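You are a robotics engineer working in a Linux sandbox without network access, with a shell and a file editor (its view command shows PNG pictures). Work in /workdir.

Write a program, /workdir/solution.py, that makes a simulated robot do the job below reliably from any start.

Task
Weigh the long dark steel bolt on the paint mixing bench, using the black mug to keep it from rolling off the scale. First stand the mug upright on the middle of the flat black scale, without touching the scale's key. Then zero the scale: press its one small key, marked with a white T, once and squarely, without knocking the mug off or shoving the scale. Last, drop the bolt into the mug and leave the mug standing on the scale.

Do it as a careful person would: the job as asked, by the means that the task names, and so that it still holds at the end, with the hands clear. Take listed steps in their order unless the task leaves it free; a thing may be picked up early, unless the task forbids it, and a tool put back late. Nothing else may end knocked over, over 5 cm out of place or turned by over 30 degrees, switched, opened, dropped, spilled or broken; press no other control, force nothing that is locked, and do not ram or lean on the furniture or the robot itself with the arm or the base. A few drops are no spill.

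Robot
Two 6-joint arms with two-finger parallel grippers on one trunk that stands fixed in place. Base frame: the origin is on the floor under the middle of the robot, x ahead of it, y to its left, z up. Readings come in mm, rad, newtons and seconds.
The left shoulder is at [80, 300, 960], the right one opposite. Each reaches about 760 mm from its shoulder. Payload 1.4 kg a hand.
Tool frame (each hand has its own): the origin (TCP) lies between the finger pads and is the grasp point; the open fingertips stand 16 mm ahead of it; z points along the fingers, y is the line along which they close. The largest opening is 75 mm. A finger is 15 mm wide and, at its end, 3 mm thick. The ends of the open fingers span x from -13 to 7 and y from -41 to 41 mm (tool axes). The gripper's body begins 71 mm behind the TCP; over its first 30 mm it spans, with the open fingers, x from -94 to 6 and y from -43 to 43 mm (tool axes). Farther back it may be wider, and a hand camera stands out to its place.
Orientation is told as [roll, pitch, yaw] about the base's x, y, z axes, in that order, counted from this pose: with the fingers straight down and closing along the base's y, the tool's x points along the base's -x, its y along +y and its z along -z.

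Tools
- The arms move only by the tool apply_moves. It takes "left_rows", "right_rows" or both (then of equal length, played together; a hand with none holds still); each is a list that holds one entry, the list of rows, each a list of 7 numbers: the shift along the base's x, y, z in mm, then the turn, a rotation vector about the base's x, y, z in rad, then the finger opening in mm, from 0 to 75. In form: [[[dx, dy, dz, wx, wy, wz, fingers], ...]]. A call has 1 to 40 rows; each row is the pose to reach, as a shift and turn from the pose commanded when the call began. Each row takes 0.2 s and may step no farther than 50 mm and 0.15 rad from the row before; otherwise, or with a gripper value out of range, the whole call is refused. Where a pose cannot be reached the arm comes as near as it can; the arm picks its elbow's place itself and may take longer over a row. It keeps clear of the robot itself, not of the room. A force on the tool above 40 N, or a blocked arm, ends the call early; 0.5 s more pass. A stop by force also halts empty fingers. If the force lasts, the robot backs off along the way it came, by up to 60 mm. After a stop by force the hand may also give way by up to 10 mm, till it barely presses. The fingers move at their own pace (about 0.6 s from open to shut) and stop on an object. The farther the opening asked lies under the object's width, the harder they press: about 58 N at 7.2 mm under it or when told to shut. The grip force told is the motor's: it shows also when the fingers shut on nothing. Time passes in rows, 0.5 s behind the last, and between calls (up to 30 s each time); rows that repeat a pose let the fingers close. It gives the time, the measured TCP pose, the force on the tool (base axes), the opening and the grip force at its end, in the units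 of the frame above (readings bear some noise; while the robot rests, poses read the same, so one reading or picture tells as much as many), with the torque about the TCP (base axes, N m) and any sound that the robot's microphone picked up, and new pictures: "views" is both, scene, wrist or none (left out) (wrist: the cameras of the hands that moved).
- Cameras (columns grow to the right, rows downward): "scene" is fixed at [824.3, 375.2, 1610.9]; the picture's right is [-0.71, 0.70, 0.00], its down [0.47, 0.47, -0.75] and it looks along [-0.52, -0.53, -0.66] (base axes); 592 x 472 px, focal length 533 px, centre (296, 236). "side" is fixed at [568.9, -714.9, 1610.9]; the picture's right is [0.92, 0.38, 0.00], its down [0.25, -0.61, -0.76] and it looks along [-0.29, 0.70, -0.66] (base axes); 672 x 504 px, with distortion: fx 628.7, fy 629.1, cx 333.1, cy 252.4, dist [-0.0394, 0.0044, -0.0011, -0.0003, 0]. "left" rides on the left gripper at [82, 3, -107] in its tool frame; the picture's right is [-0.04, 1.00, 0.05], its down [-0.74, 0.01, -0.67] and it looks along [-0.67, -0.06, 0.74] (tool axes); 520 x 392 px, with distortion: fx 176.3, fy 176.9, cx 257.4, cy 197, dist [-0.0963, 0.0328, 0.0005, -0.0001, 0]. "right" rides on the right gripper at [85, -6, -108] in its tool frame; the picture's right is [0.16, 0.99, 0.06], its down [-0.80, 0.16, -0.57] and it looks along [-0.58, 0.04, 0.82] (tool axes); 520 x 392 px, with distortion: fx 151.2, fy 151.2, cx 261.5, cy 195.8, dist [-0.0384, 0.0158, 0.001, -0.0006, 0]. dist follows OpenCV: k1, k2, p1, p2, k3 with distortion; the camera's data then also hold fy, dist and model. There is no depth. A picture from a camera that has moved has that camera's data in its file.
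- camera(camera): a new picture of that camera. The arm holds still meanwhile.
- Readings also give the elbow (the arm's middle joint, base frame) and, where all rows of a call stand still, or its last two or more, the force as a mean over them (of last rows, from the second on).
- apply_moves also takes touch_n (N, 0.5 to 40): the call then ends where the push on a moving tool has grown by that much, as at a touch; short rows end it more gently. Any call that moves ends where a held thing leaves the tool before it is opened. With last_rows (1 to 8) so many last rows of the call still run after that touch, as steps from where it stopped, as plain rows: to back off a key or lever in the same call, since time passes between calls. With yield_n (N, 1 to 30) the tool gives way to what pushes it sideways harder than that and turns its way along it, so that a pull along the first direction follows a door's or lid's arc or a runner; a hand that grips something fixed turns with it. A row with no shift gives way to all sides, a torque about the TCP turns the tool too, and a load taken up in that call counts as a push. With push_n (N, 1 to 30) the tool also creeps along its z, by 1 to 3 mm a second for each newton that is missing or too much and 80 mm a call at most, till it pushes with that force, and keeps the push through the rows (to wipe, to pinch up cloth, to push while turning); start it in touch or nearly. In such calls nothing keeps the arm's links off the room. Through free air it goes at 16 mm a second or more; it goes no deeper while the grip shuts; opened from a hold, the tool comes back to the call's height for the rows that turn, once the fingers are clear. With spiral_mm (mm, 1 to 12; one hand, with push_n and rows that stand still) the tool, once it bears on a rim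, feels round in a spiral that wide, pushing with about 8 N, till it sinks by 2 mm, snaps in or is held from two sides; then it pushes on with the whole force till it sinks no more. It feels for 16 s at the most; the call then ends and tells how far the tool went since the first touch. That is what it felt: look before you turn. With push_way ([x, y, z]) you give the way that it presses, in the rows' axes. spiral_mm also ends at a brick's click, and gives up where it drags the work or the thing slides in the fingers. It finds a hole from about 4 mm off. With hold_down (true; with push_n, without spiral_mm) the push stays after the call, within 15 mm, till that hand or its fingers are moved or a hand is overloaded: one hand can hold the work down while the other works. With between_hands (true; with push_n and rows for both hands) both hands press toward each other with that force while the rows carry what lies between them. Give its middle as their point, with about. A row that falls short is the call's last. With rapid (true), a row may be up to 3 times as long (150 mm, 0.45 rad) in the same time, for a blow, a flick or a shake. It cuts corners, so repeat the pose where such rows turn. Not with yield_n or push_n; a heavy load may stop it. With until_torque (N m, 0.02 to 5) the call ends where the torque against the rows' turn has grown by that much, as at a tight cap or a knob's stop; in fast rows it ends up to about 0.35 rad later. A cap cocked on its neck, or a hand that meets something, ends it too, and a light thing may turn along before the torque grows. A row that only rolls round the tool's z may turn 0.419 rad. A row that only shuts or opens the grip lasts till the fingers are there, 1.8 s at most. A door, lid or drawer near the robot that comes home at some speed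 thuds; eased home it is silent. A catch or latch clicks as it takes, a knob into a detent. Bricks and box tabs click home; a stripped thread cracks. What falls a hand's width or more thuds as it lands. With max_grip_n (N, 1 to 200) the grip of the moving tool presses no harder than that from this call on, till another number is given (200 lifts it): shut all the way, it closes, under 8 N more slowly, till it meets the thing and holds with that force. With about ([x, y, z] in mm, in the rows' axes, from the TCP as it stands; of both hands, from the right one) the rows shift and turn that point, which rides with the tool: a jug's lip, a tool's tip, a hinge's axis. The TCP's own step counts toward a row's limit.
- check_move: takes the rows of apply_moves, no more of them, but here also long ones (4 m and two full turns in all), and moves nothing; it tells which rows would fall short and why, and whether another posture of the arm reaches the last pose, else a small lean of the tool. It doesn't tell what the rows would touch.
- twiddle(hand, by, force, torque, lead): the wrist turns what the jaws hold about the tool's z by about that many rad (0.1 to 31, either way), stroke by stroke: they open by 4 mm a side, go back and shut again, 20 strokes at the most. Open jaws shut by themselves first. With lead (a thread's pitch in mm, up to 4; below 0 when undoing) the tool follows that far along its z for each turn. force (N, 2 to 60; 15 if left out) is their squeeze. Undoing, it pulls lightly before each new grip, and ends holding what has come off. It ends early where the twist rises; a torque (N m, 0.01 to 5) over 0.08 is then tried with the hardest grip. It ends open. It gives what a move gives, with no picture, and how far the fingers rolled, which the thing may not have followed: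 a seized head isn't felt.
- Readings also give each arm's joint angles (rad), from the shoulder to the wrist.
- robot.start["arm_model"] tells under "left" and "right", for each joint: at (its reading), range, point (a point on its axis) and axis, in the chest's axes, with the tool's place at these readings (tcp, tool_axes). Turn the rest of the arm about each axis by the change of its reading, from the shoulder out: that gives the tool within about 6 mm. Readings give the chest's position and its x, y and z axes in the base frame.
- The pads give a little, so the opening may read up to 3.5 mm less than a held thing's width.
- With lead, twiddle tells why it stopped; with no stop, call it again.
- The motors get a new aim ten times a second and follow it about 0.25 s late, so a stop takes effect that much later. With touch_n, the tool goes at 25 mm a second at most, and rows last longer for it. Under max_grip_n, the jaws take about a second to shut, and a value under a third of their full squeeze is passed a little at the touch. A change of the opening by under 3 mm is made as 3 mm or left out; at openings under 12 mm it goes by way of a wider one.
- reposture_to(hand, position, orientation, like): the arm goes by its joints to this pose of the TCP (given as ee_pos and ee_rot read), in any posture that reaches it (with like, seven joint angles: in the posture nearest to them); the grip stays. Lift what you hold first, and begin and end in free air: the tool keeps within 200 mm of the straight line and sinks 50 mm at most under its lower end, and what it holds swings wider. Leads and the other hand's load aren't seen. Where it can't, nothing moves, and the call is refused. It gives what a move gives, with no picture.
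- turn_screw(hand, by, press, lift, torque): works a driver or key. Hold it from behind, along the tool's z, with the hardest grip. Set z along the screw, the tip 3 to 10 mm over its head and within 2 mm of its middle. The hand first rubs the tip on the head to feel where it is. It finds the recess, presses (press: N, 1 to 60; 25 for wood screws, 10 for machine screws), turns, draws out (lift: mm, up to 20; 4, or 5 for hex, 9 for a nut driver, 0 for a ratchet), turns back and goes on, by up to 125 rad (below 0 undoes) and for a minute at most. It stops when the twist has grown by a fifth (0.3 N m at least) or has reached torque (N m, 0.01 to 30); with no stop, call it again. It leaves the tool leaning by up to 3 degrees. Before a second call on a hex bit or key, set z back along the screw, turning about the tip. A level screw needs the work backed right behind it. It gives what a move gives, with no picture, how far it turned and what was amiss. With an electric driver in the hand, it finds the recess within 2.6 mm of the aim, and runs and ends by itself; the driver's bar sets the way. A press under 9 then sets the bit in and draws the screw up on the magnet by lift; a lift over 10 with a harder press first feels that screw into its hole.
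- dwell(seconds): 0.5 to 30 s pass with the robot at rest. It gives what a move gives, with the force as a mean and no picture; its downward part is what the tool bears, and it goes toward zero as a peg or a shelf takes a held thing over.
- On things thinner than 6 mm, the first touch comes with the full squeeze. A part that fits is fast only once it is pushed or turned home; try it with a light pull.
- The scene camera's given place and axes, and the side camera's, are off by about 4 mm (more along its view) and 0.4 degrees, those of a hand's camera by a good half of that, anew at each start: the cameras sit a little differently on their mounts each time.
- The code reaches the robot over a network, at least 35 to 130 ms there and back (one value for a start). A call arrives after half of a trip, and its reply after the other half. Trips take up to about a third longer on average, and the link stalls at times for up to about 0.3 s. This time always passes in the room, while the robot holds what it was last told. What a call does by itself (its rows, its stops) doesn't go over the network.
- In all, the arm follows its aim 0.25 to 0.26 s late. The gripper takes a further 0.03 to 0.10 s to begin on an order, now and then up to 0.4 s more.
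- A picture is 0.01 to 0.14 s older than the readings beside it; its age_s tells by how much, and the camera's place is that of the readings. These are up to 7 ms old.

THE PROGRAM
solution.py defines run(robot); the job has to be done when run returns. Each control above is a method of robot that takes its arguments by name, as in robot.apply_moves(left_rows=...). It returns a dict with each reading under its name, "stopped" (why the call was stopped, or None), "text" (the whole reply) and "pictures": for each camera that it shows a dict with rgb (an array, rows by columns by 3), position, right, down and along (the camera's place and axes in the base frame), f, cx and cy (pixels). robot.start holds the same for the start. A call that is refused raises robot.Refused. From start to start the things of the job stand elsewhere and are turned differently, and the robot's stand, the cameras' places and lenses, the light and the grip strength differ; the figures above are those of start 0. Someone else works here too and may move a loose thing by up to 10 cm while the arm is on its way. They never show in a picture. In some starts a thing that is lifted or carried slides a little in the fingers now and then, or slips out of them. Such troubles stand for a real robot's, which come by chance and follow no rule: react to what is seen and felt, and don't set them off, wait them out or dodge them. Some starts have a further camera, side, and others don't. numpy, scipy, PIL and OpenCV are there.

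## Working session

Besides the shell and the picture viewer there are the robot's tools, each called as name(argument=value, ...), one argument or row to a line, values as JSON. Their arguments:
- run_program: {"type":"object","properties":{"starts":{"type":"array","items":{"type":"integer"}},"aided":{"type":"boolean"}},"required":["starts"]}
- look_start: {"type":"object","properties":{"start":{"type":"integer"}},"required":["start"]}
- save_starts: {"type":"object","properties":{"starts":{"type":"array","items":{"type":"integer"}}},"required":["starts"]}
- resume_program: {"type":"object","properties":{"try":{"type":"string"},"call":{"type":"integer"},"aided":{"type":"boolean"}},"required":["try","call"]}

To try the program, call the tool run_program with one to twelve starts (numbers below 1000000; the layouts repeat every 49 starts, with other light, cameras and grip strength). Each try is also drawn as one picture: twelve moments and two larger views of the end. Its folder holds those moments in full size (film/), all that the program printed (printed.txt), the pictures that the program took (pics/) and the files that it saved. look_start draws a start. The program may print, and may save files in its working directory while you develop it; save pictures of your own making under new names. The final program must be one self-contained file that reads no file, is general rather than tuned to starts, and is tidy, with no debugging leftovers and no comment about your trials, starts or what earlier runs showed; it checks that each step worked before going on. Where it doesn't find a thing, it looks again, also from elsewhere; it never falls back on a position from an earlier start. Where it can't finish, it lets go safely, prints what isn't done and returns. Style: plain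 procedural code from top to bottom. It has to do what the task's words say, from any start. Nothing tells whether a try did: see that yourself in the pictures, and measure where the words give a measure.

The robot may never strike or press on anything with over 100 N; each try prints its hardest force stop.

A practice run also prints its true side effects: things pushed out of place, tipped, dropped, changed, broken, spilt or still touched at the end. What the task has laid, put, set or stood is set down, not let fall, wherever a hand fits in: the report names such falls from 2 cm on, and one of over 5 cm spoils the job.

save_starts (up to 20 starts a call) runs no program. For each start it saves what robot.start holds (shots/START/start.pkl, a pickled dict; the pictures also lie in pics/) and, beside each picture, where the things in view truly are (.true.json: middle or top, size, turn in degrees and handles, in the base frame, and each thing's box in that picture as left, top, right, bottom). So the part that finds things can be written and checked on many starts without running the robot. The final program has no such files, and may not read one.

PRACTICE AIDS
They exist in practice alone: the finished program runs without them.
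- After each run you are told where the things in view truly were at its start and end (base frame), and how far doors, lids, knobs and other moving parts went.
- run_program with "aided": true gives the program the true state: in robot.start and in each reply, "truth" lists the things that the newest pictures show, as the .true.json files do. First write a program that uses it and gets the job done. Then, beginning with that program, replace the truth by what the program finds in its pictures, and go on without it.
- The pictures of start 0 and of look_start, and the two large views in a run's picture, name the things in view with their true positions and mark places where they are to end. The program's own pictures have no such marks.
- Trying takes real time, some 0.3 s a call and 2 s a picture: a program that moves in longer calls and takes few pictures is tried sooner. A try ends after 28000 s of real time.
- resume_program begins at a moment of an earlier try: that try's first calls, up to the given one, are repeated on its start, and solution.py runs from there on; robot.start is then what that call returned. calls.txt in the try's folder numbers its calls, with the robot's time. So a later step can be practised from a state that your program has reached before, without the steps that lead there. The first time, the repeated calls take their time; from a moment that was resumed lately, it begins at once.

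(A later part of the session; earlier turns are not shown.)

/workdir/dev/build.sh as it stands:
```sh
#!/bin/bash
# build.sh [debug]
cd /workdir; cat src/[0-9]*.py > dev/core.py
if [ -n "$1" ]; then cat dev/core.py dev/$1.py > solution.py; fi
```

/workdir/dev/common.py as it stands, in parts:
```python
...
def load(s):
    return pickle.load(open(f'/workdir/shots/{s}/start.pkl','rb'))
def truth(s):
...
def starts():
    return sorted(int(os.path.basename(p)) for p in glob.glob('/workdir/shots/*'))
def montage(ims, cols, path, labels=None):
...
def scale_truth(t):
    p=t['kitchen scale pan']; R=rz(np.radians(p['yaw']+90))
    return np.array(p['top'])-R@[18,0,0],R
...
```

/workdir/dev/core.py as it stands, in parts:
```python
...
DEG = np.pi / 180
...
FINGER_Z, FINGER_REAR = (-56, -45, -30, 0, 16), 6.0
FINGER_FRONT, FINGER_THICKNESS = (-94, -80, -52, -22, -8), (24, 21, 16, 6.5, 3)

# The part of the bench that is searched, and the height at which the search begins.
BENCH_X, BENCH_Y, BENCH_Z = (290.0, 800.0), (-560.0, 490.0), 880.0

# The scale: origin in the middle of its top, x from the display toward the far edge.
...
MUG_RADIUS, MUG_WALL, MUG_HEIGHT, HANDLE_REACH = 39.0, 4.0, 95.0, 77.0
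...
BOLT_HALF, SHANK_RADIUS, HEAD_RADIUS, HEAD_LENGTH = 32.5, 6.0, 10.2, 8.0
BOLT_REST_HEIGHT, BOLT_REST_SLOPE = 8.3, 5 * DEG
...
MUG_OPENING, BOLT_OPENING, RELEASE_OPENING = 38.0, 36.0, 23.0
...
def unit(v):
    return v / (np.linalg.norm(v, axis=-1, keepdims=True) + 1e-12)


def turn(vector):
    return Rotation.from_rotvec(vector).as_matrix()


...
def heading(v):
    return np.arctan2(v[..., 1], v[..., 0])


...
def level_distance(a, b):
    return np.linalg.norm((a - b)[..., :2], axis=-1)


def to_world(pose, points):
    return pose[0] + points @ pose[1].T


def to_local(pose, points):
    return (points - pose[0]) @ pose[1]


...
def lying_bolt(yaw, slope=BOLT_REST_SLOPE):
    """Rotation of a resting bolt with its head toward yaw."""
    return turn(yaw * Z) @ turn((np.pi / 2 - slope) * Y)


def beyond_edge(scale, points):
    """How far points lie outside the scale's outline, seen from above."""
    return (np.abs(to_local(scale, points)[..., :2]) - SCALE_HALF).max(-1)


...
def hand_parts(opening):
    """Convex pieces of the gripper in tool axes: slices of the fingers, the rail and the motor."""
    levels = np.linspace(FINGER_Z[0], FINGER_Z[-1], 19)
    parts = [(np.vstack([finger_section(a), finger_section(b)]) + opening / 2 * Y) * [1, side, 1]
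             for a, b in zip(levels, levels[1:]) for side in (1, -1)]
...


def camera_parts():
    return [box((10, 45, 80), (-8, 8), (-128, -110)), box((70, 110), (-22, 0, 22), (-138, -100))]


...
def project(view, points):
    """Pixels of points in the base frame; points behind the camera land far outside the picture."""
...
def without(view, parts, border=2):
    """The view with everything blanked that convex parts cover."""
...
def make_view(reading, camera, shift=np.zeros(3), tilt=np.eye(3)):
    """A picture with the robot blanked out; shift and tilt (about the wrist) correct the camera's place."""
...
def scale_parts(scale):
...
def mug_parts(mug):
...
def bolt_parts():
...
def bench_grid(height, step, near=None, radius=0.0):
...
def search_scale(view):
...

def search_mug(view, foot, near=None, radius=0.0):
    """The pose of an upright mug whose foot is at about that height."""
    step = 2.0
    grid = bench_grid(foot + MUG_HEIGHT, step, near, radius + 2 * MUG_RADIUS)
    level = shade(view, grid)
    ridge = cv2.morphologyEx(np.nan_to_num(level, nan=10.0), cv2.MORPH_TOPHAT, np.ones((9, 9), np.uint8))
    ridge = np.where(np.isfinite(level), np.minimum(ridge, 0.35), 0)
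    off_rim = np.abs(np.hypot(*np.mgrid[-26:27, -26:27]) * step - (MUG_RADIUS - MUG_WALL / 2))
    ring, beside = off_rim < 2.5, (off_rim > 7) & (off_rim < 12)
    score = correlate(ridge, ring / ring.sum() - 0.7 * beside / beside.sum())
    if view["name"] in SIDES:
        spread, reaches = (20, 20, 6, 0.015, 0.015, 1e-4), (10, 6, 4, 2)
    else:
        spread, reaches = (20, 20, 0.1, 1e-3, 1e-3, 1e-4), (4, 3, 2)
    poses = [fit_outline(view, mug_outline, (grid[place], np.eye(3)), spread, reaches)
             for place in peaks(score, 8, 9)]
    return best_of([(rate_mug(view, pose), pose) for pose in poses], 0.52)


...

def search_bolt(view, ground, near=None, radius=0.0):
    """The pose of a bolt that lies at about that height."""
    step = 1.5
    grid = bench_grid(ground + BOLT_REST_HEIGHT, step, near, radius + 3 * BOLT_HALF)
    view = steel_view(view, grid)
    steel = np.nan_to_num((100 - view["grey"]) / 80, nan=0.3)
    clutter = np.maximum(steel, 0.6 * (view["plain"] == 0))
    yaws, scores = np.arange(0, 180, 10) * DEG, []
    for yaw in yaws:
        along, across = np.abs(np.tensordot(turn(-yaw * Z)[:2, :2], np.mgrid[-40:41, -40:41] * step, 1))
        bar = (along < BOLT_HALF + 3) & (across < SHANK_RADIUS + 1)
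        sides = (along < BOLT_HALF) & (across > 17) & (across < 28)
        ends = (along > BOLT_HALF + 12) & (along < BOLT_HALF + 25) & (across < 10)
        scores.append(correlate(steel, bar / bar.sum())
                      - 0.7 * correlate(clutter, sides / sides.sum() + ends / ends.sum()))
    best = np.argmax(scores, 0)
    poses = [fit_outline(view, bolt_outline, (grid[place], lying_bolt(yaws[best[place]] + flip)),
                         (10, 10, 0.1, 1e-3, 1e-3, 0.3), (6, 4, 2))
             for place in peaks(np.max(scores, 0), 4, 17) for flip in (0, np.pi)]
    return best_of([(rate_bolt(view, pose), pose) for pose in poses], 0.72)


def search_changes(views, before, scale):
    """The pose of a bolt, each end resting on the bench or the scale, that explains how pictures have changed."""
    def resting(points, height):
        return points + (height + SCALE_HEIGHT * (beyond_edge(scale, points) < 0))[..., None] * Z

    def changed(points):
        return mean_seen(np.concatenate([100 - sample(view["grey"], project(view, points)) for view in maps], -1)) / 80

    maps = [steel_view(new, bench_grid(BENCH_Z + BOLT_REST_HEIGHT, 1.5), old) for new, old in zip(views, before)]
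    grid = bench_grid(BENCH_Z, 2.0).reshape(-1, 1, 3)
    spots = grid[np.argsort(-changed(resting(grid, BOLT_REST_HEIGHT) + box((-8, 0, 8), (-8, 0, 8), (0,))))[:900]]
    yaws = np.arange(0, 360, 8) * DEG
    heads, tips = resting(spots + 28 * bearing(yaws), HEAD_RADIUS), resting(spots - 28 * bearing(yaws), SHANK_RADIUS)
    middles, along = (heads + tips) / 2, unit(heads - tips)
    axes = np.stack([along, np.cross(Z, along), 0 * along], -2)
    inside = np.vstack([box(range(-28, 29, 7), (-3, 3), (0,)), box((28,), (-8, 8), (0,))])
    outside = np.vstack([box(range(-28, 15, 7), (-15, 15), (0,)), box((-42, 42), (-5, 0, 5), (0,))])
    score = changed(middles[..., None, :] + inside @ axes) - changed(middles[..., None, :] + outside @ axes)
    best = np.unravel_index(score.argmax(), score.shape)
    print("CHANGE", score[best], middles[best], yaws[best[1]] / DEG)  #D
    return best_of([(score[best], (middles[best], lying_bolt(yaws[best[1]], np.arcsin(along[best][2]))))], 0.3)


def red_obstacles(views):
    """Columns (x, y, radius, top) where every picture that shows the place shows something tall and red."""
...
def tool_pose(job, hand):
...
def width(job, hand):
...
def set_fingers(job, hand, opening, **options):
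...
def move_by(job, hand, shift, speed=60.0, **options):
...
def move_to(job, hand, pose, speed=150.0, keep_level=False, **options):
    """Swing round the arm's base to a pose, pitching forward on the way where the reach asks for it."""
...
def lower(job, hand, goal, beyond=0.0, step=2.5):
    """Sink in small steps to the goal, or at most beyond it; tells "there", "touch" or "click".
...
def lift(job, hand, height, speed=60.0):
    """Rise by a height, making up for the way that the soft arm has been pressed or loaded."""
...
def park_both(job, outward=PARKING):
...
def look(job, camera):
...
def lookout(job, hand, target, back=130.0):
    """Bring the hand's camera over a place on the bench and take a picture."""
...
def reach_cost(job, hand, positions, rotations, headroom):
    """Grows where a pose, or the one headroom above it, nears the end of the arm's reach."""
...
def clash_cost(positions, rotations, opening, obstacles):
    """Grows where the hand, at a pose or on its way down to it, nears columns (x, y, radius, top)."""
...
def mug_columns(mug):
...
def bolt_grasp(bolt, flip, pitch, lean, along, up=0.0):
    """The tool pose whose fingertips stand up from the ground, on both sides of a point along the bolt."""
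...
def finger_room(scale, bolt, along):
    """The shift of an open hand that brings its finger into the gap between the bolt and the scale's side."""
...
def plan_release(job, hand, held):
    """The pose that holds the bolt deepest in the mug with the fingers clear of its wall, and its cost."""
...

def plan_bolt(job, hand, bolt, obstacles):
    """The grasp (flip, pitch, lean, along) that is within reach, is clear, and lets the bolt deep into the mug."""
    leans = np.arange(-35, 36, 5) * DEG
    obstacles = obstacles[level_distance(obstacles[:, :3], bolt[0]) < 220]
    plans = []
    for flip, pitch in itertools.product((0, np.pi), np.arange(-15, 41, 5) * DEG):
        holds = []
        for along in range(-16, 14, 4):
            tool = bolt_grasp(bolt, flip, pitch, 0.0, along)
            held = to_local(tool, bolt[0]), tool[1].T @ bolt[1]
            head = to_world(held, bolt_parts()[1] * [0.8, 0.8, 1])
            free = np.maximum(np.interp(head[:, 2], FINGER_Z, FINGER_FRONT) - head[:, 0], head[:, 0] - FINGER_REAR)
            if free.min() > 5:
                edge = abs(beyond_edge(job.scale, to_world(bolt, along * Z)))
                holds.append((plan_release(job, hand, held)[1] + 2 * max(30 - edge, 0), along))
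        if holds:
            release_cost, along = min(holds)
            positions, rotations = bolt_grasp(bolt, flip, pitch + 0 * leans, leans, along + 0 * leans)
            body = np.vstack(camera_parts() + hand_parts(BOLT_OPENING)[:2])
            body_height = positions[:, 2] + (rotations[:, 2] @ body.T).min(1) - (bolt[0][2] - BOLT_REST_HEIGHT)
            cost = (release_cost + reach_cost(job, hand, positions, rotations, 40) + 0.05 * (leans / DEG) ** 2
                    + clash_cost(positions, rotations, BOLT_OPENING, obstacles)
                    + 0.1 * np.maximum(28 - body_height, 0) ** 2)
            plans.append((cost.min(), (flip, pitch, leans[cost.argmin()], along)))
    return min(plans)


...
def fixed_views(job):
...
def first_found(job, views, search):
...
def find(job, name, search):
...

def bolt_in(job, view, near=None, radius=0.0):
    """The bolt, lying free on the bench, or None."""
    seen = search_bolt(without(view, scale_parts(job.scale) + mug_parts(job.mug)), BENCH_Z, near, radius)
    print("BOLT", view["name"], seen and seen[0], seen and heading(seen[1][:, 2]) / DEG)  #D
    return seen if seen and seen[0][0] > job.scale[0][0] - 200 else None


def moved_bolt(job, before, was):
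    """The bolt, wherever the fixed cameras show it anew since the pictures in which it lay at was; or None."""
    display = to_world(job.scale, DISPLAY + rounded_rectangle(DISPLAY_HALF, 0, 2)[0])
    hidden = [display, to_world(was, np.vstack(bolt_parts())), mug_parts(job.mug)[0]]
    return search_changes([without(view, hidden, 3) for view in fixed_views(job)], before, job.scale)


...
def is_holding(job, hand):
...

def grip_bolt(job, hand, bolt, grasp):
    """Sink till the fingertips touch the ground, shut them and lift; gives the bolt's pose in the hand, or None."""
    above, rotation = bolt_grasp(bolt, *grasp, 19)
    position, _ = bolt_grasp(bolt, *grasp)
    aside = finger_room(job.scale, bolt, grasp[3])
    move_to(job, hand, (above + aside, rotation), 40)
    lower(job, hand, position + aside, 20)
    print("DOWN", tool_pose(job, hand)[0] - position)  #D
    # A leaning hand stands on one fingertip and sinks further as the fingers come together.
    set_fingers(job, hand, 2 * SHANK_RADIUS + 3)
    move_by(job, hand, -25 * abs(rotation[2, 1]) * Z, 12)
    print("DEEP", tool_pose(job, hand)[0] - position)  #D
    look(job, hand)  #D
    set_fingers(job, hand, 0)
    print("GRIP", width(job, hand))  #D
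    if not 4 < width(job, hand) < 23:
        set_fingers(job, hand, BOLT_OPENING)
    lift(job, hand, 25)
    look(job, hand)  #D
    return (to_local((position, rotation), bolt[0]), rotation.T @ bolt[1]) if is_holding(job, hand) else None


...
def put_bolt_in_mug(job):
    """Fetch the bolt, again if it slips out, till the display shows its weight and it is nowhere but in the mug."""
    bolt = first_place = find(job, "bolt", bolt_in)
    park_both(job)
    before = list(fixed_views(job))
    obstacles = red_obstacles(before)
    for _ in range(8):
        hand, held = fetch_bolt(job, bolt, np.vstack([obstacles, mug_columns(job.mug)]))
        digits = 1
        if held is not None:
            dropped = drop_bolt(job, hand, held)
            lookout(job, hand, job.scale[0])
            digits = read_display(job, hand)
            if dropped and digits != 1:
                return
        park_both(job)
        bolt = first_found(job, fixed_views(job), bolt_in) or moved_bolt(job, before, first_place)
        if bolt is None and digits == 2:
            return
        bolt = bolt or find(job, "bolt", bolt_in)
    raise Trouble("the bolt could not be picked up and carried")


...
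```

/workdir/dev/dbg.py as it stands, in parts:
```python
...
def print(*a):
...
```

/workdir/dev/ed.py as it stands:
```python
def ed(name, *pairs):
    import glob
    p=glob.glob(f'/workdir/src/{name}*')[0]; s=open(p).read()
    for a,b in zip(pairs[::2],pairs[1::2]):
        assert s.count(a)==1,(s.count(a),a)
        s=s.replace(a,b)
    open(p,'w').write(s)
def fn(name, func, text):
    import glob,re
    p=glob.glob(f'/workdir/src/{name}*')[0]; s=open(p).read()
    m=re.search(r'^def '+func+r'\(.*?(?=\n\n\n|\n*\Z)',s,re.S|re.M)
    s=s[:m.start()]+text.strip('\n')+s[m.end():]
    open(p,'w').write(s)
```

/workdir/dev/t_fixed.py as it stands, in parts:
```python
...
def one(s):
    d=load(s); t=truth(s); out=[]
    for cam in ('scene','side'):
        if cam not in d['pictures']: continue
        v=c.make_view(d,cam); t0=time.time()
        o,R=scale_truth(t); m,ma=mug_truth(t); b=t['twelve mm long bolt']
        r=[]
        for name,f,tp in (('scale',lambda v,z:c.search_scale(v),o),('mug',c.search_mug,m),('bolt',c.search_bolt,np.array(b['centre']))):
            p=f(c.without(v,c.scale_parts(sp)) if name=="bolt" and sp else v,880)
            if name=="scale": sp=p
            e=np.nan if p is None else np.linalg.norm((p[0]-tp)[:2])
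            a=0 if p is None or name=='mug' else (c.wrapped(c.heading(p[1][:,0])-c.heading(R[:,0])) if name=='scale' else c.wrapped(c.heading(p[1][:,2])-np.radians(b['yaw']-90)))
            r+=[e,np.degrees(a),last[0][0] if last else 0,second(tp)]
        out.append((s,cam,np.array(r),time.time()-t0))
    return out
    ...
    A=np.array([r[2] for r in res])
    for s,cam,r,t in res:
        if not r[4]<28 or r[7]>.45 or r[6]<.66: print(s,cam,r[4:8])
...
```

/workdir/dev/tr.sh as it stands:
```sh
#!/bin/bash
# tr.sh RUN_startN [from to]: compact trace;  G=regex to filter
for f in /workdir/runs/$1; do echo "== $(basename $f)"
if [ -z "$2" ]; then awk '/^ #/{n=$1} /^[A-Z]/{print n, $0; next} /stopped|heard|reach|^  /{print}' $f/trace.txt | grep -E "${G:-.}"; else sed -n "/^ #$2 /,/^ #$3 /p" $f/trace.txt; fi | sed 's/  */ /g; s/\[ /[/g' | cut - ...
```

```bash
cd /workdir && G="SLIP|CHANGE|PLAN bolt|DEEP|GRIP|^#[0-9]* IN |Done|Not done|left the tool" W=75 dev/tr.sh '013*' | tr '\n' ';' | sed 's/==/\n==/g'; echo; cd dev; python t_chg.py '013*'
```

```text
== 013_start1;#83 PLAN bolt left 0.46 [0. 25. -5. 8.];#98 DEEP [-0.2 0.5 3.8];#100 GRIP 8.60;#107 SLIP [-16.4 49.6 61.7];#119 PLAN bolt left 28.15 [180. 20. 25. -16.];#132 DEEP [-1.7 -1.5 2.8];#134 GRIP 9.00;#141 SLIP [60.2 160.1 66.6];#154 CHANGE 0.94 [634. 188. 888.1] 128.00;#156 PLAN bolt left 52.10 [180. 40. 10. -16.];#170 DEEP [8.5 3.4 3.5];#172 GRIP 8.50;#178 SLIP [93.6 94.4 34.1];#192 PLAN bolt left 26.76 [0. 35. 0. 8.];#208 DEEP [0.7 9.4 3.4];#210 GRIP 8.50;#216 SLIP [-13. 29.3 69. ];#229 CHANGE 0.27 [550. -18. 897.1] 296.00;#231 Done: the bolt is in the mug on the zeroed scale.;
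== 013_start12;#81 PLAN bolt left -4.42 [180. 20. -5. -16.];#97 DEEP [-1.9 3.6 1.9];#99 GRIP 8.80; #103 t146 l 9 cmd [0. 0. 143.5] got [0.7 -0.9 92.2] at [569.3 179.2 1012.2;#120 PLAN bolt left 2.35 [180. 30. -5. -16.];#133 DEEP [1.1 -0.6 2.3];#135 GRIP 9.00;#142 SLIP [66. 126. 54.3];#158 PLAN bolt left -25.39 [180. -15. 0. -16.];#179 DEEP [0.3 0.2 -20.7];#181 GRIP 0.00;#191 CHANGE 0.87 [634. 100. 888.1] 160.00;#194 PLAN bolt left 46.43 [180. 35. -5. -8.];#208 DEEP [6.2 2.4 18. ];#210 GRIP 0.00;#220 PLAN bolt left -25.13 [180. -15. 0. -16.];#241 DEEP [-1. 0.2 -19.2];#243 GRIP 0.00;#253 CHANGE 0.54 [630. 94. 888.1] 152.00;#256 PLAN bolt left 64.96 [180. 40. -5. -16.];#270 DEEP [6.2 -4. 17.6];#272 GRIP 0.00;#283 CHANGE 0.61 [634. 92. 888.1] 152.00;#286 PLAN bolt left 65.02 [180. 40. -5. -12.];#298 DEEP [4.3 -4.2 18. ];#300 GRIP 0.00;#311 PLAN bolt left -25.28 [180. -15. 0. -16.];#332 DEEP [-0.2 0.2 -19.7];#334 GRIP 0.00;#344 CHANGE 0.62 [634. 92. 888.1] 152.00;#344 Not done: drop the bolt into the mug; see that the mug still stands on;
== 013_start14;#88 PLAN bolt left 0.22 [0. 10. 5. 0.];#106 DEEP [-4.5 -3.9 -4.8];#108 GRIP 9.20;#119 SLIP [-3.2 0.3 49.5];#129 IN [0.4 0.5 -1.5];#143 CHANGE 0.11 [454. 208. 888.1] 320.00;#146 Done: the bolt is in the mug on the zeroed scale.;
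== 013_start22;#91 PLAN bolt left 0.60 [0. 25. 0. 8.];#109 DEEP [2.8 1.6 -4.4];#111 GRIP 9.00;#122 SLIP [-4.3 3.2 45.5];#130 IN [-0. 0.5 1. ];#144 CHANGE 0.04 [294. -180. 888.1] 80.00;#146 Done: the bolt is in the mug on the zeroed scale.;
== 013_start3;#78 PLAN bolt left 5.61 [0. 25. 10. 8.];#93 DEEP [0.4 -1.1 1.3];#95 GRIP 8.70;#101 SLIP [-63.8 259. 5.4];#115 PLAN bolt left 9.24 [0. 15. 10. 4.];#130 DEEP [0.6 -1.1 1.6];#132 GRIP 8.70;#139 SLIP [-20.2 24.9 75.5];#153 CHANGE 0.16 [508. 168. 888.1] 16.00;#155 Done: the bolt is in the mug on the zeroed scale.;
== 013_start5;#88 PLAN bolt left 73.20 [0. 0. 15. -8.];#105 DEEP [-0.2 -0.7 -2.8];#107 GRIP 9.10;#114 SLIP [-35.7 209.6 67.1];#126 PLAN bolt left -4.09 [180. 20. 5. -16.];#142 DEEP [-0.2 -0.5 -1.6];#144 GRIP 9.10;#151 SLIP [-50.4 77.4 66.7];#164 PLAN bolt left 120.04 [180. 10. 35. -16.];#178 DEEP [-0.2 -2.8 -0.4];#180 GRIP 0.00;#189 PLAN bolt left 141.80 [180. 25. 35. -16.];#203 DEEP [0.4 -3.4 0.2];#205 GRIP 0.00;#215 PLAN bolt left 117.25 [180. 40. 35. -16.];#231 DEEP [1.2 -9.6 -0.6];#233 GRIP 0.00;#242 PLAN bolt left 241.69 [180. 40. 0. -16.];#257 DEEP [-0. 1. -1.3];#259 GRIP 9.10;#277 SLIP [6.3 -4.2 17.2];#279 IN [1.8 -1.5 9.6];#293 CHANGE 0.42 [526. 308. 888.1] 104.00;#295 PLAN bolt left 30.41 [180. -15. 10. -16.];#311 DEEP [-5.1 -1.2 -3. ];#313 GRIP 0.00;#323 CHANGE 0.38 [586. 486. 888.1] 136.00;#325 PLAN bolt left 114.20 [180. 40. 5. -16.];#339 DEEP [0.3 -1.1 6.8];#341 GRIP 0.00;#350 CHANGE 0.40 [526. 284. 888.1] 88.00;#350 Not done: drop the bolt into the mug; see that the mug still stands on;
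013_start1 111 2 0.88 [-2.  3.  0.] 90 edge 151 z 8 | 013_start1 111 1 0.96 [-2. -3.  0.] 90 edge 151 z 8
013_start1 145 2 0.95 [-1.  3.  0.] 179 edge 6 z 8 | 013_start1 145 1 0.57 [  9. -33.   9.] -69 edge 6 z 8
013_start1 183 2 0.93 [-2.  5.  0.] 4 edge 16 z 8 | 013_start1 183 1 0.16 [34. -5.  0.] 100 edge 16 z 8
013_start1 220 2 0.23 [  22. -103.  -41.] 166 edge -80 z 58 | 013_start1 220 1 0.01 [114.  61. -41.] -18 edge -80 z 58
013_start12 109 2 0.98 [-2. -2.  1.] 173 edge 51 z 7 | 013_start12 109 1 1.00 [-4. -4.  1.] -179 edge 51 z 7
013_start12 147 2 0.87 [-5. -1.  1.] 171 edge 10 z 7 | 013_start12 147 1 0.82 [-3. -1.  1.] -13 edge 10 z 7
013_start14 134 2 0.11 [-74. 204. -25.] -138 edge -69 z 33 | 013_start14 134 1 0.22 [-90. 218. -25.] 46 edge -69 z 33
013_start22 135 2 0.04 [-226. -163.  -25.] -18 edge -83 z 33 | 013_start22 135 1 0.08 [-212.  267.  -25.] 78 edge -83 z 33
013_start3 107 2 0.58 [ 8. 11.  0.] 86 edge 186 z 8 | 013_start3 107 1 0.71 [ 6. 11.  0.] 86 edge 186 z 8
013_start3 144 2 0.17 [-27. 270. -26.] -23 edge -84 z 34 | 013_start3 144 1 0.24 [-27. 270. -26.] -23 edge -84 z 34
013_start5 118 2 0.95 [-1.  1.  1.] 4 edge 51 z 7 | 013_start5 118 1 0.97 [ 1. -1.  1.] 4 edge 51 z 7
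013_start5 156 2 0.94 [-1.  3.  1.] -3 edge 178 z 7 | 013_start5 156 1 0.96 [1. 1. 1.] -3 edge 178 z 7
013_start5 284 2 0.43 [-76. 328. -49.] -10 edge -83 z 57 | 013_start5 284 1 0.10 [-22. 214. -49.] -114 edge -83 z 57
```

View /workdir/view/a.png

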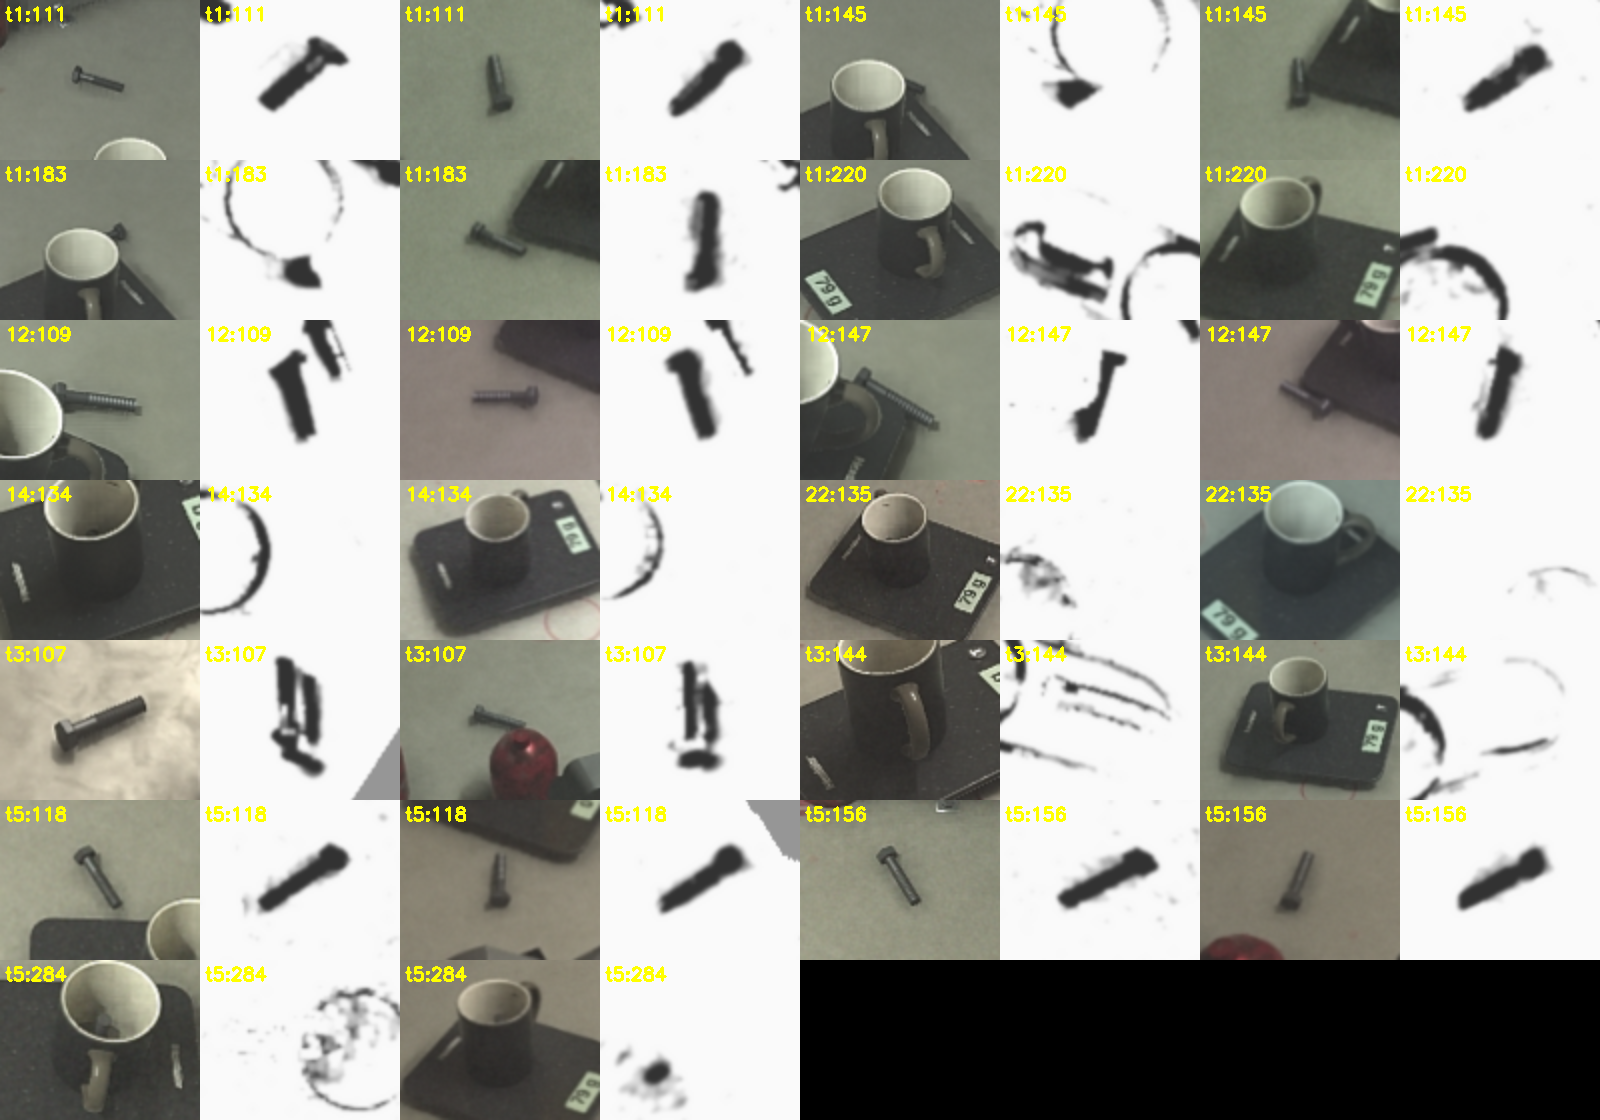

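```bash
cd /workdir && G="BOLT|SCALE NEW" W=75 dev/tr.sh '013*12' | head -24 | tr '\n' ';'; echo; G="BOLT|PLAN bolt" W=75 dev/tr.sh '013*t5' | sed -n 11,30p | tr '\n' ';'; cd dev; python pics.py 1.0 013_12 146 147 158 013_5 156z1.5 179 258
```

```text
== 013_start12;#5 SCALE NEW [534. 17.6 898. ] -6.43;#76 BOLT scene [559.6 163.6 888.3] 7.59;#81 BOLT left [563.3 172.9 888.3] -154.14;#84 BOLT left [561.4 162.9 888.3] -153.31;#86 BOLT left [559.9 160.8 888.3] -153.90;#117 BOLT scene [604.9 141.7 888.3] 10.54;#120 BOLT left [610.7 150.9 888.3] -166.01;#123 BOLT left [610.5 143.9 888.3] -164.02;#125 BOLT left [607.8 141.3 888.3] -164.48;#155 BOLT scene None None;#156 BOLT side [337.8 344.7 888.3] -101.42;#158 BOLT left None None;#161 BOLT left None None;#163 BOLT left None None;#188 BOLT scene None None;#189 BOLT side None None;#194 BOLT left [640.7 104.4 888.3] 165.86;#197 BOLT left None None;#199 BOLT left None None;#217 BOLT scene None None;#218 BOLT side [337.2 342.5 888.3] -102.23;#220 BOLT left None None;#223 BOLT left None None;
#131 BOLT left [522. 106.8 888.3] -52.87;#162 BOLT scene [659.6 249. 888.3] 120.65;#164 BOLT left [655. 249.2 888.3] 121.02;#164 PLAN bolt left 120.04 [180. 10. 35. -16.];#167 BOLT left [659.6 250.4 888.3] 121.67;#169 BOLT left [659.5 249.9 888.3] 121.38;#187 BOLT scene [676.3 261.4 888.3] 142.88;#189 BOLT left [672.2 261.6 888.3] 142.53;#189 PLAN bolt left 141.80 [180. 25. 35. -16.];#192 BOLT left [674.5 262.2 888.3] 143.22;#194 BOLT left [674.4 262.7 888.3] 143.13;#213 BOLT scene [687.4 275.2 888.3] 175.05;#215 BOLT left [683.3 277. 888.3] 173.90;#215 PLAN bolt left 117.25 [180. 40. 35. -16.];#219 BOLT left [688.3 272.7 888.3] 175.26;#222 BOLT left [689.1 273.2 888.3] 174.94;#240 BOLT scene [687.8 277.9 888.3] 179.86;#242 BOLT left [684.1 279.6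 888.3] -179.94;#242 PLAN bolt left 241.69 [180. 40. 0. -16.];#247 BOLT left [688.2 277.6 888.3] 179.61;
```

View /workdir/view/a.png

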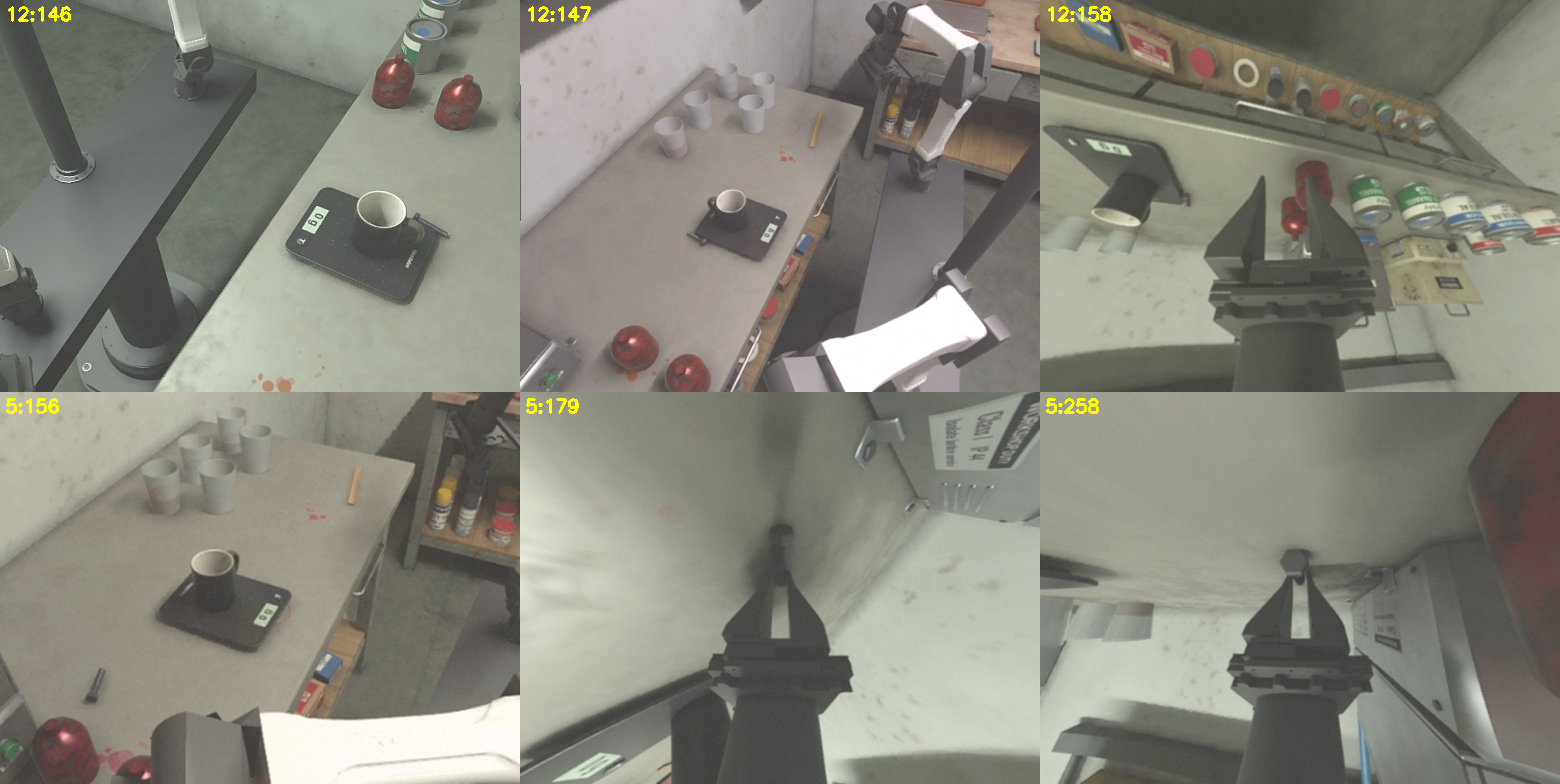

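```bash
cd /workdir/dev && cat > tmp.py <<'EOF'
from ed import *
ed('35','], 0.3)','], 0.5)')
fn('50','bolt_in','''
def bolt_in(job, view, near=None, radius=0.0):
    """The bolt, lying free on the bench, or None."""
    seen = search_bolt(without(view, scale_parts(job.scale) + mug_parts(job.mug)), near, radius)
    print("BOLT", view["name"], seen and seen[0], seen and heading(seen[1][:, 2]) / DEG)  #D
    return seen if seen and to_local(job.scale, seen[0])[0] > -BENCH_FRONT else None
''')
ed('10','''# The part of the bench that is searched, and the height at which the search begins.
BENCH_X, BENCH_Y, BENCH_Z = (290.0, 800.0), (-560.0, 490.0), 880.0
''','''# The part of the bench that is searched, the height at which the search begins,
# and how far at most the bench reaches from the scale's middle toward the robot.
BENCH_X, BENCH_Y, BENCH_Z, BENCH_FRONT = (290.0, 800.0), (-560.0, 490.0), 880.0, 195.0
''')
ed('35','''def search_bolt(view, ground, near=None, radius=0.0):
    """The pose of a bolt that lies at about that height."""''','''def search_bolt(view, near, radius):
    """The pose of a bolt that lies on the bench, within radius of near if that is given."""''','bench_grid(ground + BOLT_REST_HEIGHT','bench_grid(BENCH_Z + BOLT_REST_HEIGHT',
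'def search_mug(view, foot, near=None, radius=0.0):','def search_mug(view, foot):','bench_grid(foot + MUG_HEIGHT, step, near, radius + 2 * MUG_RADIUS)','bench_grid(foot + MUG_HEIGHT, step)')
fn('45','plan_bolt','''
def plan_bolt(job, hand, bolt, obstacles):
    """The best grasp (flip, pitch, lean, along) after its cost: in reach, clear, firm, and going deep into the mug."""
    leans = np.arange(-35, 36, 5) * DEG
    obstacles = obstacles[level_distance(obstacles[:, :3], bolt[0]) < 220]
    body = np.vstack(camera_parts() + hand_parts(BOLT_OPENING)[:2])
    plans = []
    for flip, pitch, along in itertools.product((0, np.pi), np.arange(-15, 41, 5) * DEG, range(-16, 14, 4)):
        tool = bolt_grasp(bolt, flip, pitch, 0.0, along)
        held = to_local(tool, bolt[0]), tool[1].T @ bolt[1]
        head = to_world(held, bolt_parts()[1] * [0.8, 0.8, 1])
        if np.maximum(np.interp(head[:, 2], FINGER_Z, FINGER_FRONT) - head[:, 0], head[:, 0] - FINGER_REAR).min() < 5:
            continue
        positions, rotations = bolt_grasp(bolt, flip, pitch + 0 * leans, leans, along + 0 * leans)
        body_height = positions[:, 2] + (rotations[:, 2] @ body.T).min(1) - (bolt[0][2] - BOLT_REST_HEIGHT)
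        bite = (BOLT_REST_HEIGHT + along * np.sin(BOLT_REST_SLOPE) - 10 * np.abs(np.sin(leans))) / np.cos(leans)
        from_edge = abs(beyond_edge(job.scale, to_world(bolt, along * Z)))
        cost = (plan_release(job, hand, held)[1] + reach_cost(job, hand, positions, rotations, 40)
                + clash_cost(positions, rotations, BOLT_OPENING, obstacles) + 0.1 * np.maximum(28 - body_height, 0) ** 2
                + 0.04 * (leans / DEG) ** 2 + 12 * np.maximum(5 - bite, 0) ** 2 + 2 * max(30 - from_edge, 0))
        plans.append((cost.min(), (flip, pitch, leans[cost.argmin()], along)))
    return min(plans)
''')
fn('50','grip_bolt','''
def sink_to_bolt(job, hand, bolt, grasp):
    """Sink till the fingertips touch the ground, further from the scale each time that one lands on its edge."""
    aside = finger_room(job.scale, bolt, grasp[3])
    (above, rotation), (position, _) = bolt_grasp(bolt, *grasp, 19 + 9 * aside.any()), bolt_grasp(bolt, *grasp)
    for shift in aside + np.outer(range(0, 13, 3), unit(aside)):
        lift(job, hand, above[2] - tool_pose(job, hand)[0][2])
        move_to(job, hand, (above + shift, rotation), 40)
        lower(job, hand, position + shift, 20)
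        print("DOWN", tool_pose(job, hand)[0] - position)  #D
        if not aside.any() or tool_pose(job, hand)[0][2] < position[2] + 11:
            return


def grip_bolt(job, hand, bolt, grasp):
    """Shut the fingers on the bolt and lift it; gives its pose in the hand, or None."""
    position, rotation = bolt_grasp(bolt, *grasp)
    sink_to_bolt(job, hand, bolt, grasp)
    # A leaning hand stands on one fingertip and sinks further as the fingers come together.
    set_fingers(job, hand, 2 * SHANK_RADIUS + 3)
    move_by(job, hand, -25 * abs(rotation[2, 1]) * Z, 12)
    print("DEEP", tool_pose(job, hand)[0] - position)  #D
    look(job, hand)  #D
    set_fingers(job, hand, 0)
    print("GRIP", width(job, hand))  #D
    if not 4 < width(job, hand) < 23:
        set_fingers(job, hand, BOLT_OPENING)
    lift(job, hand, 25)
    look(job, hand)  #D
    return (to_local((position, rotation), bolt[0]), rotation.T @ bolt[1]) if is_holding(job, hand) else None
''')
ed('50','''        bolt = first_found(job, fixed_views(job), bolt_in) or moved_bolt(job, before, first_place)
        if bolt is None and digits == 2:
            return
''','''        bolt = moved_bolt(job, before, first_place)
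        if digits == 2 and (bolt is None or beyond_edge(job.scale, bolt[0]) > BOLT_HALF):
            return
''','''mug_parts(job.mug)[0]]
''','''*mug_parts(job.mug)]
''')
EOF
python tmp.py; ./build.sh; sed -i "s/('bolt',c.search_bolt,/('bolt',lambda v,z:c.search_bolt(v,None,0),/" t_fixed.py; time python t_fixed.py | cut -c1-200 | tail -32
```

```text
13 side [nan  0.  0.  0.]
23 side [13.47  0.    0.81  0.65]
27 scene [6.33 0.   0.87 0.47]
29 side [ nan 0.   0.36 0.36]
31 side [nan  0.  0.  0.]
39 scene [nan  0.  0.  0.]
39 side [nan  0.  0.  0.]
med [6.68 0.37 0.89 0.55 7.3  0.   0.84 0.   6.56 0.69 0.88 0.45]
max [20.99  1.68  0.97  0.74 25.46  0.    0.98  0.65 18.62  7.95  0.94  0.77]
t 0.8691206276416779
real	0m35.596s
user	1m9.211s
sys	0m1.209s
```

```bash
cd /workdir/dev && tail -8 t_fixed.py; sed -i 's/^    for s,cam,r,t in res:/    print([(s,cam[:2],r[8:].round(2).tolist()) for s,cam,r,t in res if not r[8]<20 or r[11]>.66])\n    for s,cam,r,t in []:/' t_fixed.py; python t_fixed.py | head -1;  cat > tmp.py <<'EOF'
from common import *
import core as c, time
from types import SimpleNamespace
for s in starts():
    d=load(s); t=truth(s); o,R=scale_truth(t); b=t['twelve mm long bolt']; dz=np.array([0,0,898-o[2]])
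    job=SimpleNamespace(scale=(o+dz,R),mug=(o+dz+[13,0,95],c.turn(np.pi/2*c.Z)),tilt={h:np.eye(3) for h in c.SIDES},shift={h:dz for h in c.SIDES})
    obs=np.vstack([c.red_obstacles([c.make_view(d,k,dz) for k in ('scene','side')]),c.mug_columns(job.mug)])
    bolt=(np.array(b['centre'])+dz,c.lying_bolt(np.radians(b['yaw']-90))); t0=time.time()
    p=min((c.plan_bolt(job,h,bolt,obs),h) for h in c.SIDES)
    print(s,p[1][0],round(p[0][0]),(np.array(p[0][1])/[c.DEG,c.DEG,c.DEG,1]).round().astype(int).tolist(),end='; ')
print(time.time()-t0)
EOF
python tmp.py
```

```text
    return out
if __name__=='__main__':
    S=[int(a) for a in sys.argv[1:]] or starts()
    with Pool(2) as P: res=sum(P.map(one,S),[])
    A=np.array([r[2] for r in res])
    for s,cam,r,t in res:
        if not r[4]<28 or r[7]>.45 or r[6]<.66: print(s,cam,r[4:8])
    print('med',np.nanmedian(abs(A),0)); print('max',np.nanmax(abs(A),0)); print('t',np.mean([r[3] for r in res]))
[(2, 'si', [nan, 0.0, 0.62, 0.62]), (3, 'si', [nan, 0.0, 0.39, 0.39]), (6, 'sc', [12.09, 1.25, 0.91, 0.76]), (6, 'si', [2.63, 0.22, 0.91, 0.72]), (9, 'sc', [nan, 0.0, 0.66, 0.66]), (9, 'si', [nan, 0.0, 0.28, 0.28]), (12, 'sc', [12.77, -1.49, 0.85, 0.73]), (13, 'sc', [nan, 0.0, 0.27, 0.27]), (14, 'si', [8.91, -1.2, 0.84, 0.68]), (15, 'si', [8.79, -1.38, 0.83, 0.71]), (18, 'sc', [7.02, -1.09, 0.87, 0.76]), (19, 'sc', [nan, 0.0, 0.67, 0.67]), (19, 'si', [nan, 0.0, 0.67, 0.67]), (23, 'si', [12.49, 0.25, 0.9, 0.68]), (24, 'si', [6.58, -0.61, 0.84, 0.73]), (26, 'sc', [nan, 0.0, 0.47, 0.47]), (26, 'si', [nan, 0.0, 0.42, 0.42]), (30, 'si', [6.8, -1.55, 0.8, 0.77]), (35, 'si', [2.08, 1.36, 0.94, 0.72]), (37, 'sc', [8.52, -1.67, 0.83, 0.72]), (37, 'si', [14.91, -0.8, 0.89, 0.71]), (39, 'sc', [nan, 0.0, 0.45, 0.45])]
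0 l -9 [180, 10, 0, -12]; 1 l 3 [0, 15, -10, 4]; 2 l 16 [0, 15, 20, 4]; 3 l 5 [0, 25, 10, 8]; 4 l 39 [180, 35, -20, -4]; 5 l 29 [0, -5, 15, -12]; 6 l -4 [180, 20, -5, -16]; 7 l 19 [0, -5, 10, -12]; 8 l 7 [0, 30, -10, 8]; 9 l -3 [0, 15, 0, 4]; 10 l 0 [0, 30, 0, 8]; 11 l 1 [0, 30, -5, 8]; 12 l -2 [180, 20, -10, -16]; 13 l 5 [0, 35, 0, 8]; 14 l -1 [0, 15, 5, 4]; 15 l -23 [180, -15, 0, -16]; 16 l -1 [0, 20, 0, 4]; 17 l 4 [0, 10, 10, 0]; 18 l -24 [180, -15, 0, -16]; 19 l -14 [180, 0, 5, -16]; 20 l 1 [0, 30, 0, 8]; 21 l 0 [180, 20, -10, -16]; 22 l 4 [0, 15, 5, 4]; 23 l -8 [180, 15, 0, -16]; 24 l -4 [180, 25, 0, -16]; 25 l 143 [0, 15, 10, 4]; 26 l -22 [180, -15, -5, -16]; 27 r 3 [0, 35, 0, 8]; 28 l -10 [180, 0, -5, -16]; 29 l -4 [180, 25, 0, -16]; 30 l -5 [180, -15, 5, -16]; 31 l -2 [180, 25, 0, -12]; 32 l 9 [180, 5, 15, -8]; 33 l 21 [0, 5, 20, -4]; 34 l -14 [180, -10, 10, -16]; 35 l -16 [180, -10, 0, -16]; 36 l -1 [180, 30, 0, -16]; 37 l 16 [0, 40, 0, 0]; 38 l -10 [180, 5, 0, -16]; 39 l -3 [0, 15, 0, 4]; 1.767303466796875
```

```bash
cd /workdir/dev && cat > tmp.py <<'EOF'
from common import *
import core as c, t_fixed as tf
ims=[];lab=[]
for s,cam in ((6,'scene'),(6,'side'),(9,'scene'),(12,'scene'),(14,'side'),(15,'side'),(18,'scene'),(19,'scene'),(19,'side'),(23,'side'),(24,'side'),(30,'side'),(35,'side'),(37,'scene'),(37,'side')):
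    d=load(s); t=truth(s); v=c.make_view(d,cam); sp=c.search_scale(v)
    c.search_bolt(c.without(v,c.scale_parts(sp)),None,0); b=np.array(t['twelve mm long bolt']['centre'])
    a,q=[x for x in tf.last if np.linalg.norm((x[1][0]-b)[:2])>35][0]
    print(s,cam,a,c.to_local(sp,q[0]).round(),end='; ')
    ims.append(cv2.resize(cv2.getRectSubPix(v['rgb'].astype(np.uint8),(100,80),tuple(map(float,c.project(v,q[0])))),None,fx=2,fy=2)); lab.append(str(s))
d=load(25); ims.append(cv2.resize(d['pictures']['scene']['rgb'],(200,160))); lab.append('')
montage(ims,8,'/workdir/view/a.png',lab)
print([(k,v['centre']) for k,v in truth(25).items() if 'bolt' in k or 'spray' in k or k=='kitchen scale'])
EOF
python tmp.py
```

```text
6 scene 0.76 [ 216. -422.  -10.]; 6 side 0.72 [-164.  111.  -10.]; 9 scene 0.66 [ -60. -579.  -10.]; 12 scene 0.73 [-161. -180.  -10.]; 14 side 0.68 [ -52. -287.  -10.]; 15 side 0.71 [ -35. -442.  -10.]; 18 scene 0.76 [ -42. -452.  -10.]; 19 scene 0.67 [ -31. -429.  -10.]; 19 side 0.67 [ -15. -509.  -10.]; 23 side 0.68 [  51. -384.  -10.]; 24 side 0.73 [ -32. -560.  -10.]; 30 side 0.77 [ -61. -529.  -10.]; 35 side 0.72 [-186.  453.  -10.]; 37 scene 0.72 [ -24. -465.  -10.]; 37 side 0.71 [112. 444. -10.]; [('twelve mm long bolt', [567.0, 255.0, 890.0]), ('spray gun cup', [470.0, 357.0, 939.0]), ('kitchen scale', [565.0, -44.0, 891.0])]
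```

View /workdir/view/a.png

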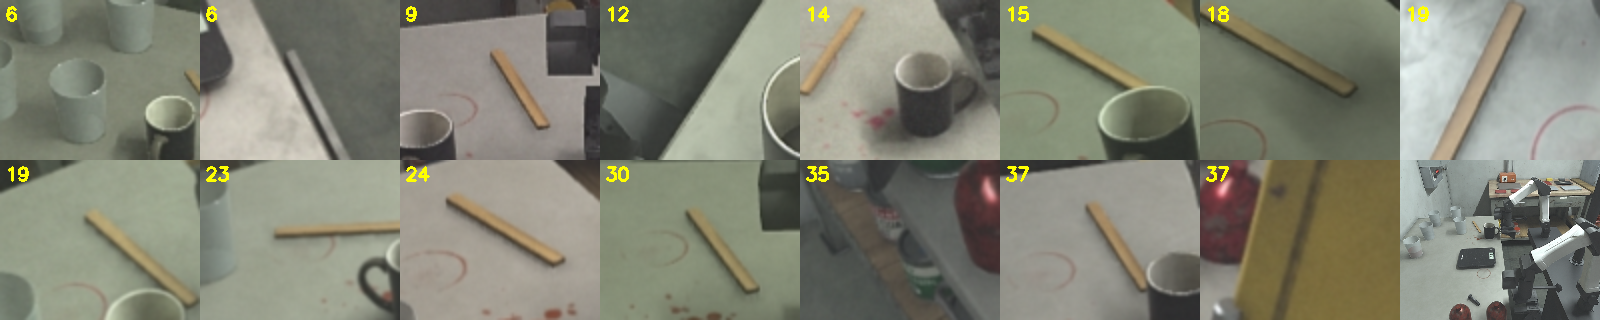

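```bash
cd /workdir/dev && cat > tmp.py <<'EOF'
from ed import *
ed('50','''def moved_bolt(job, before, was):''','''def confirmed_bolt(job, view):
    """The bolt in a picture, if it also shows there from another viewpoint; else None."""
    seen = bolt_in(job, view)
    if seen is None:
        return None
    hand = "left" if seen[0][1] > 0 else "right"
    others = itertools.chain((look(job, camera) for camera in job.fixed if camera != view["name"]),
                             (lookout(job, hand, seen[0], back) for back in (30, 100, -20)))
    again = first_found(job, others, lambda job, other: bolt_in(job, other, seen[0], 20))
    park_both(job)
    return again


def moved_bolt(job, before, was):''',
'''    bolt = first_place = find(job, "bolt", bolt_in)
    park_both(job)
''','''    bolt = first_place = find(job, "bolt", confirmed_bolt)
''','bolt or find(job, "bolt", bolt_in)','bolt or find(job, "bolt", confirmed_bolt)')
EOF
python tmp.py; ./build.sh; cat > noside.py <<'EOF'

_run0 = run
def run(robot):
    robot.start = dict(robot.start, pictures={k: v for k, v in robot.start['pictures'].items() if k != 'side'})
    _run0(robot)
EOF
cd ..; cat dev/core.py dev/noside.py dev/dbg.py > solution.py
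```

```text
(no output)
```

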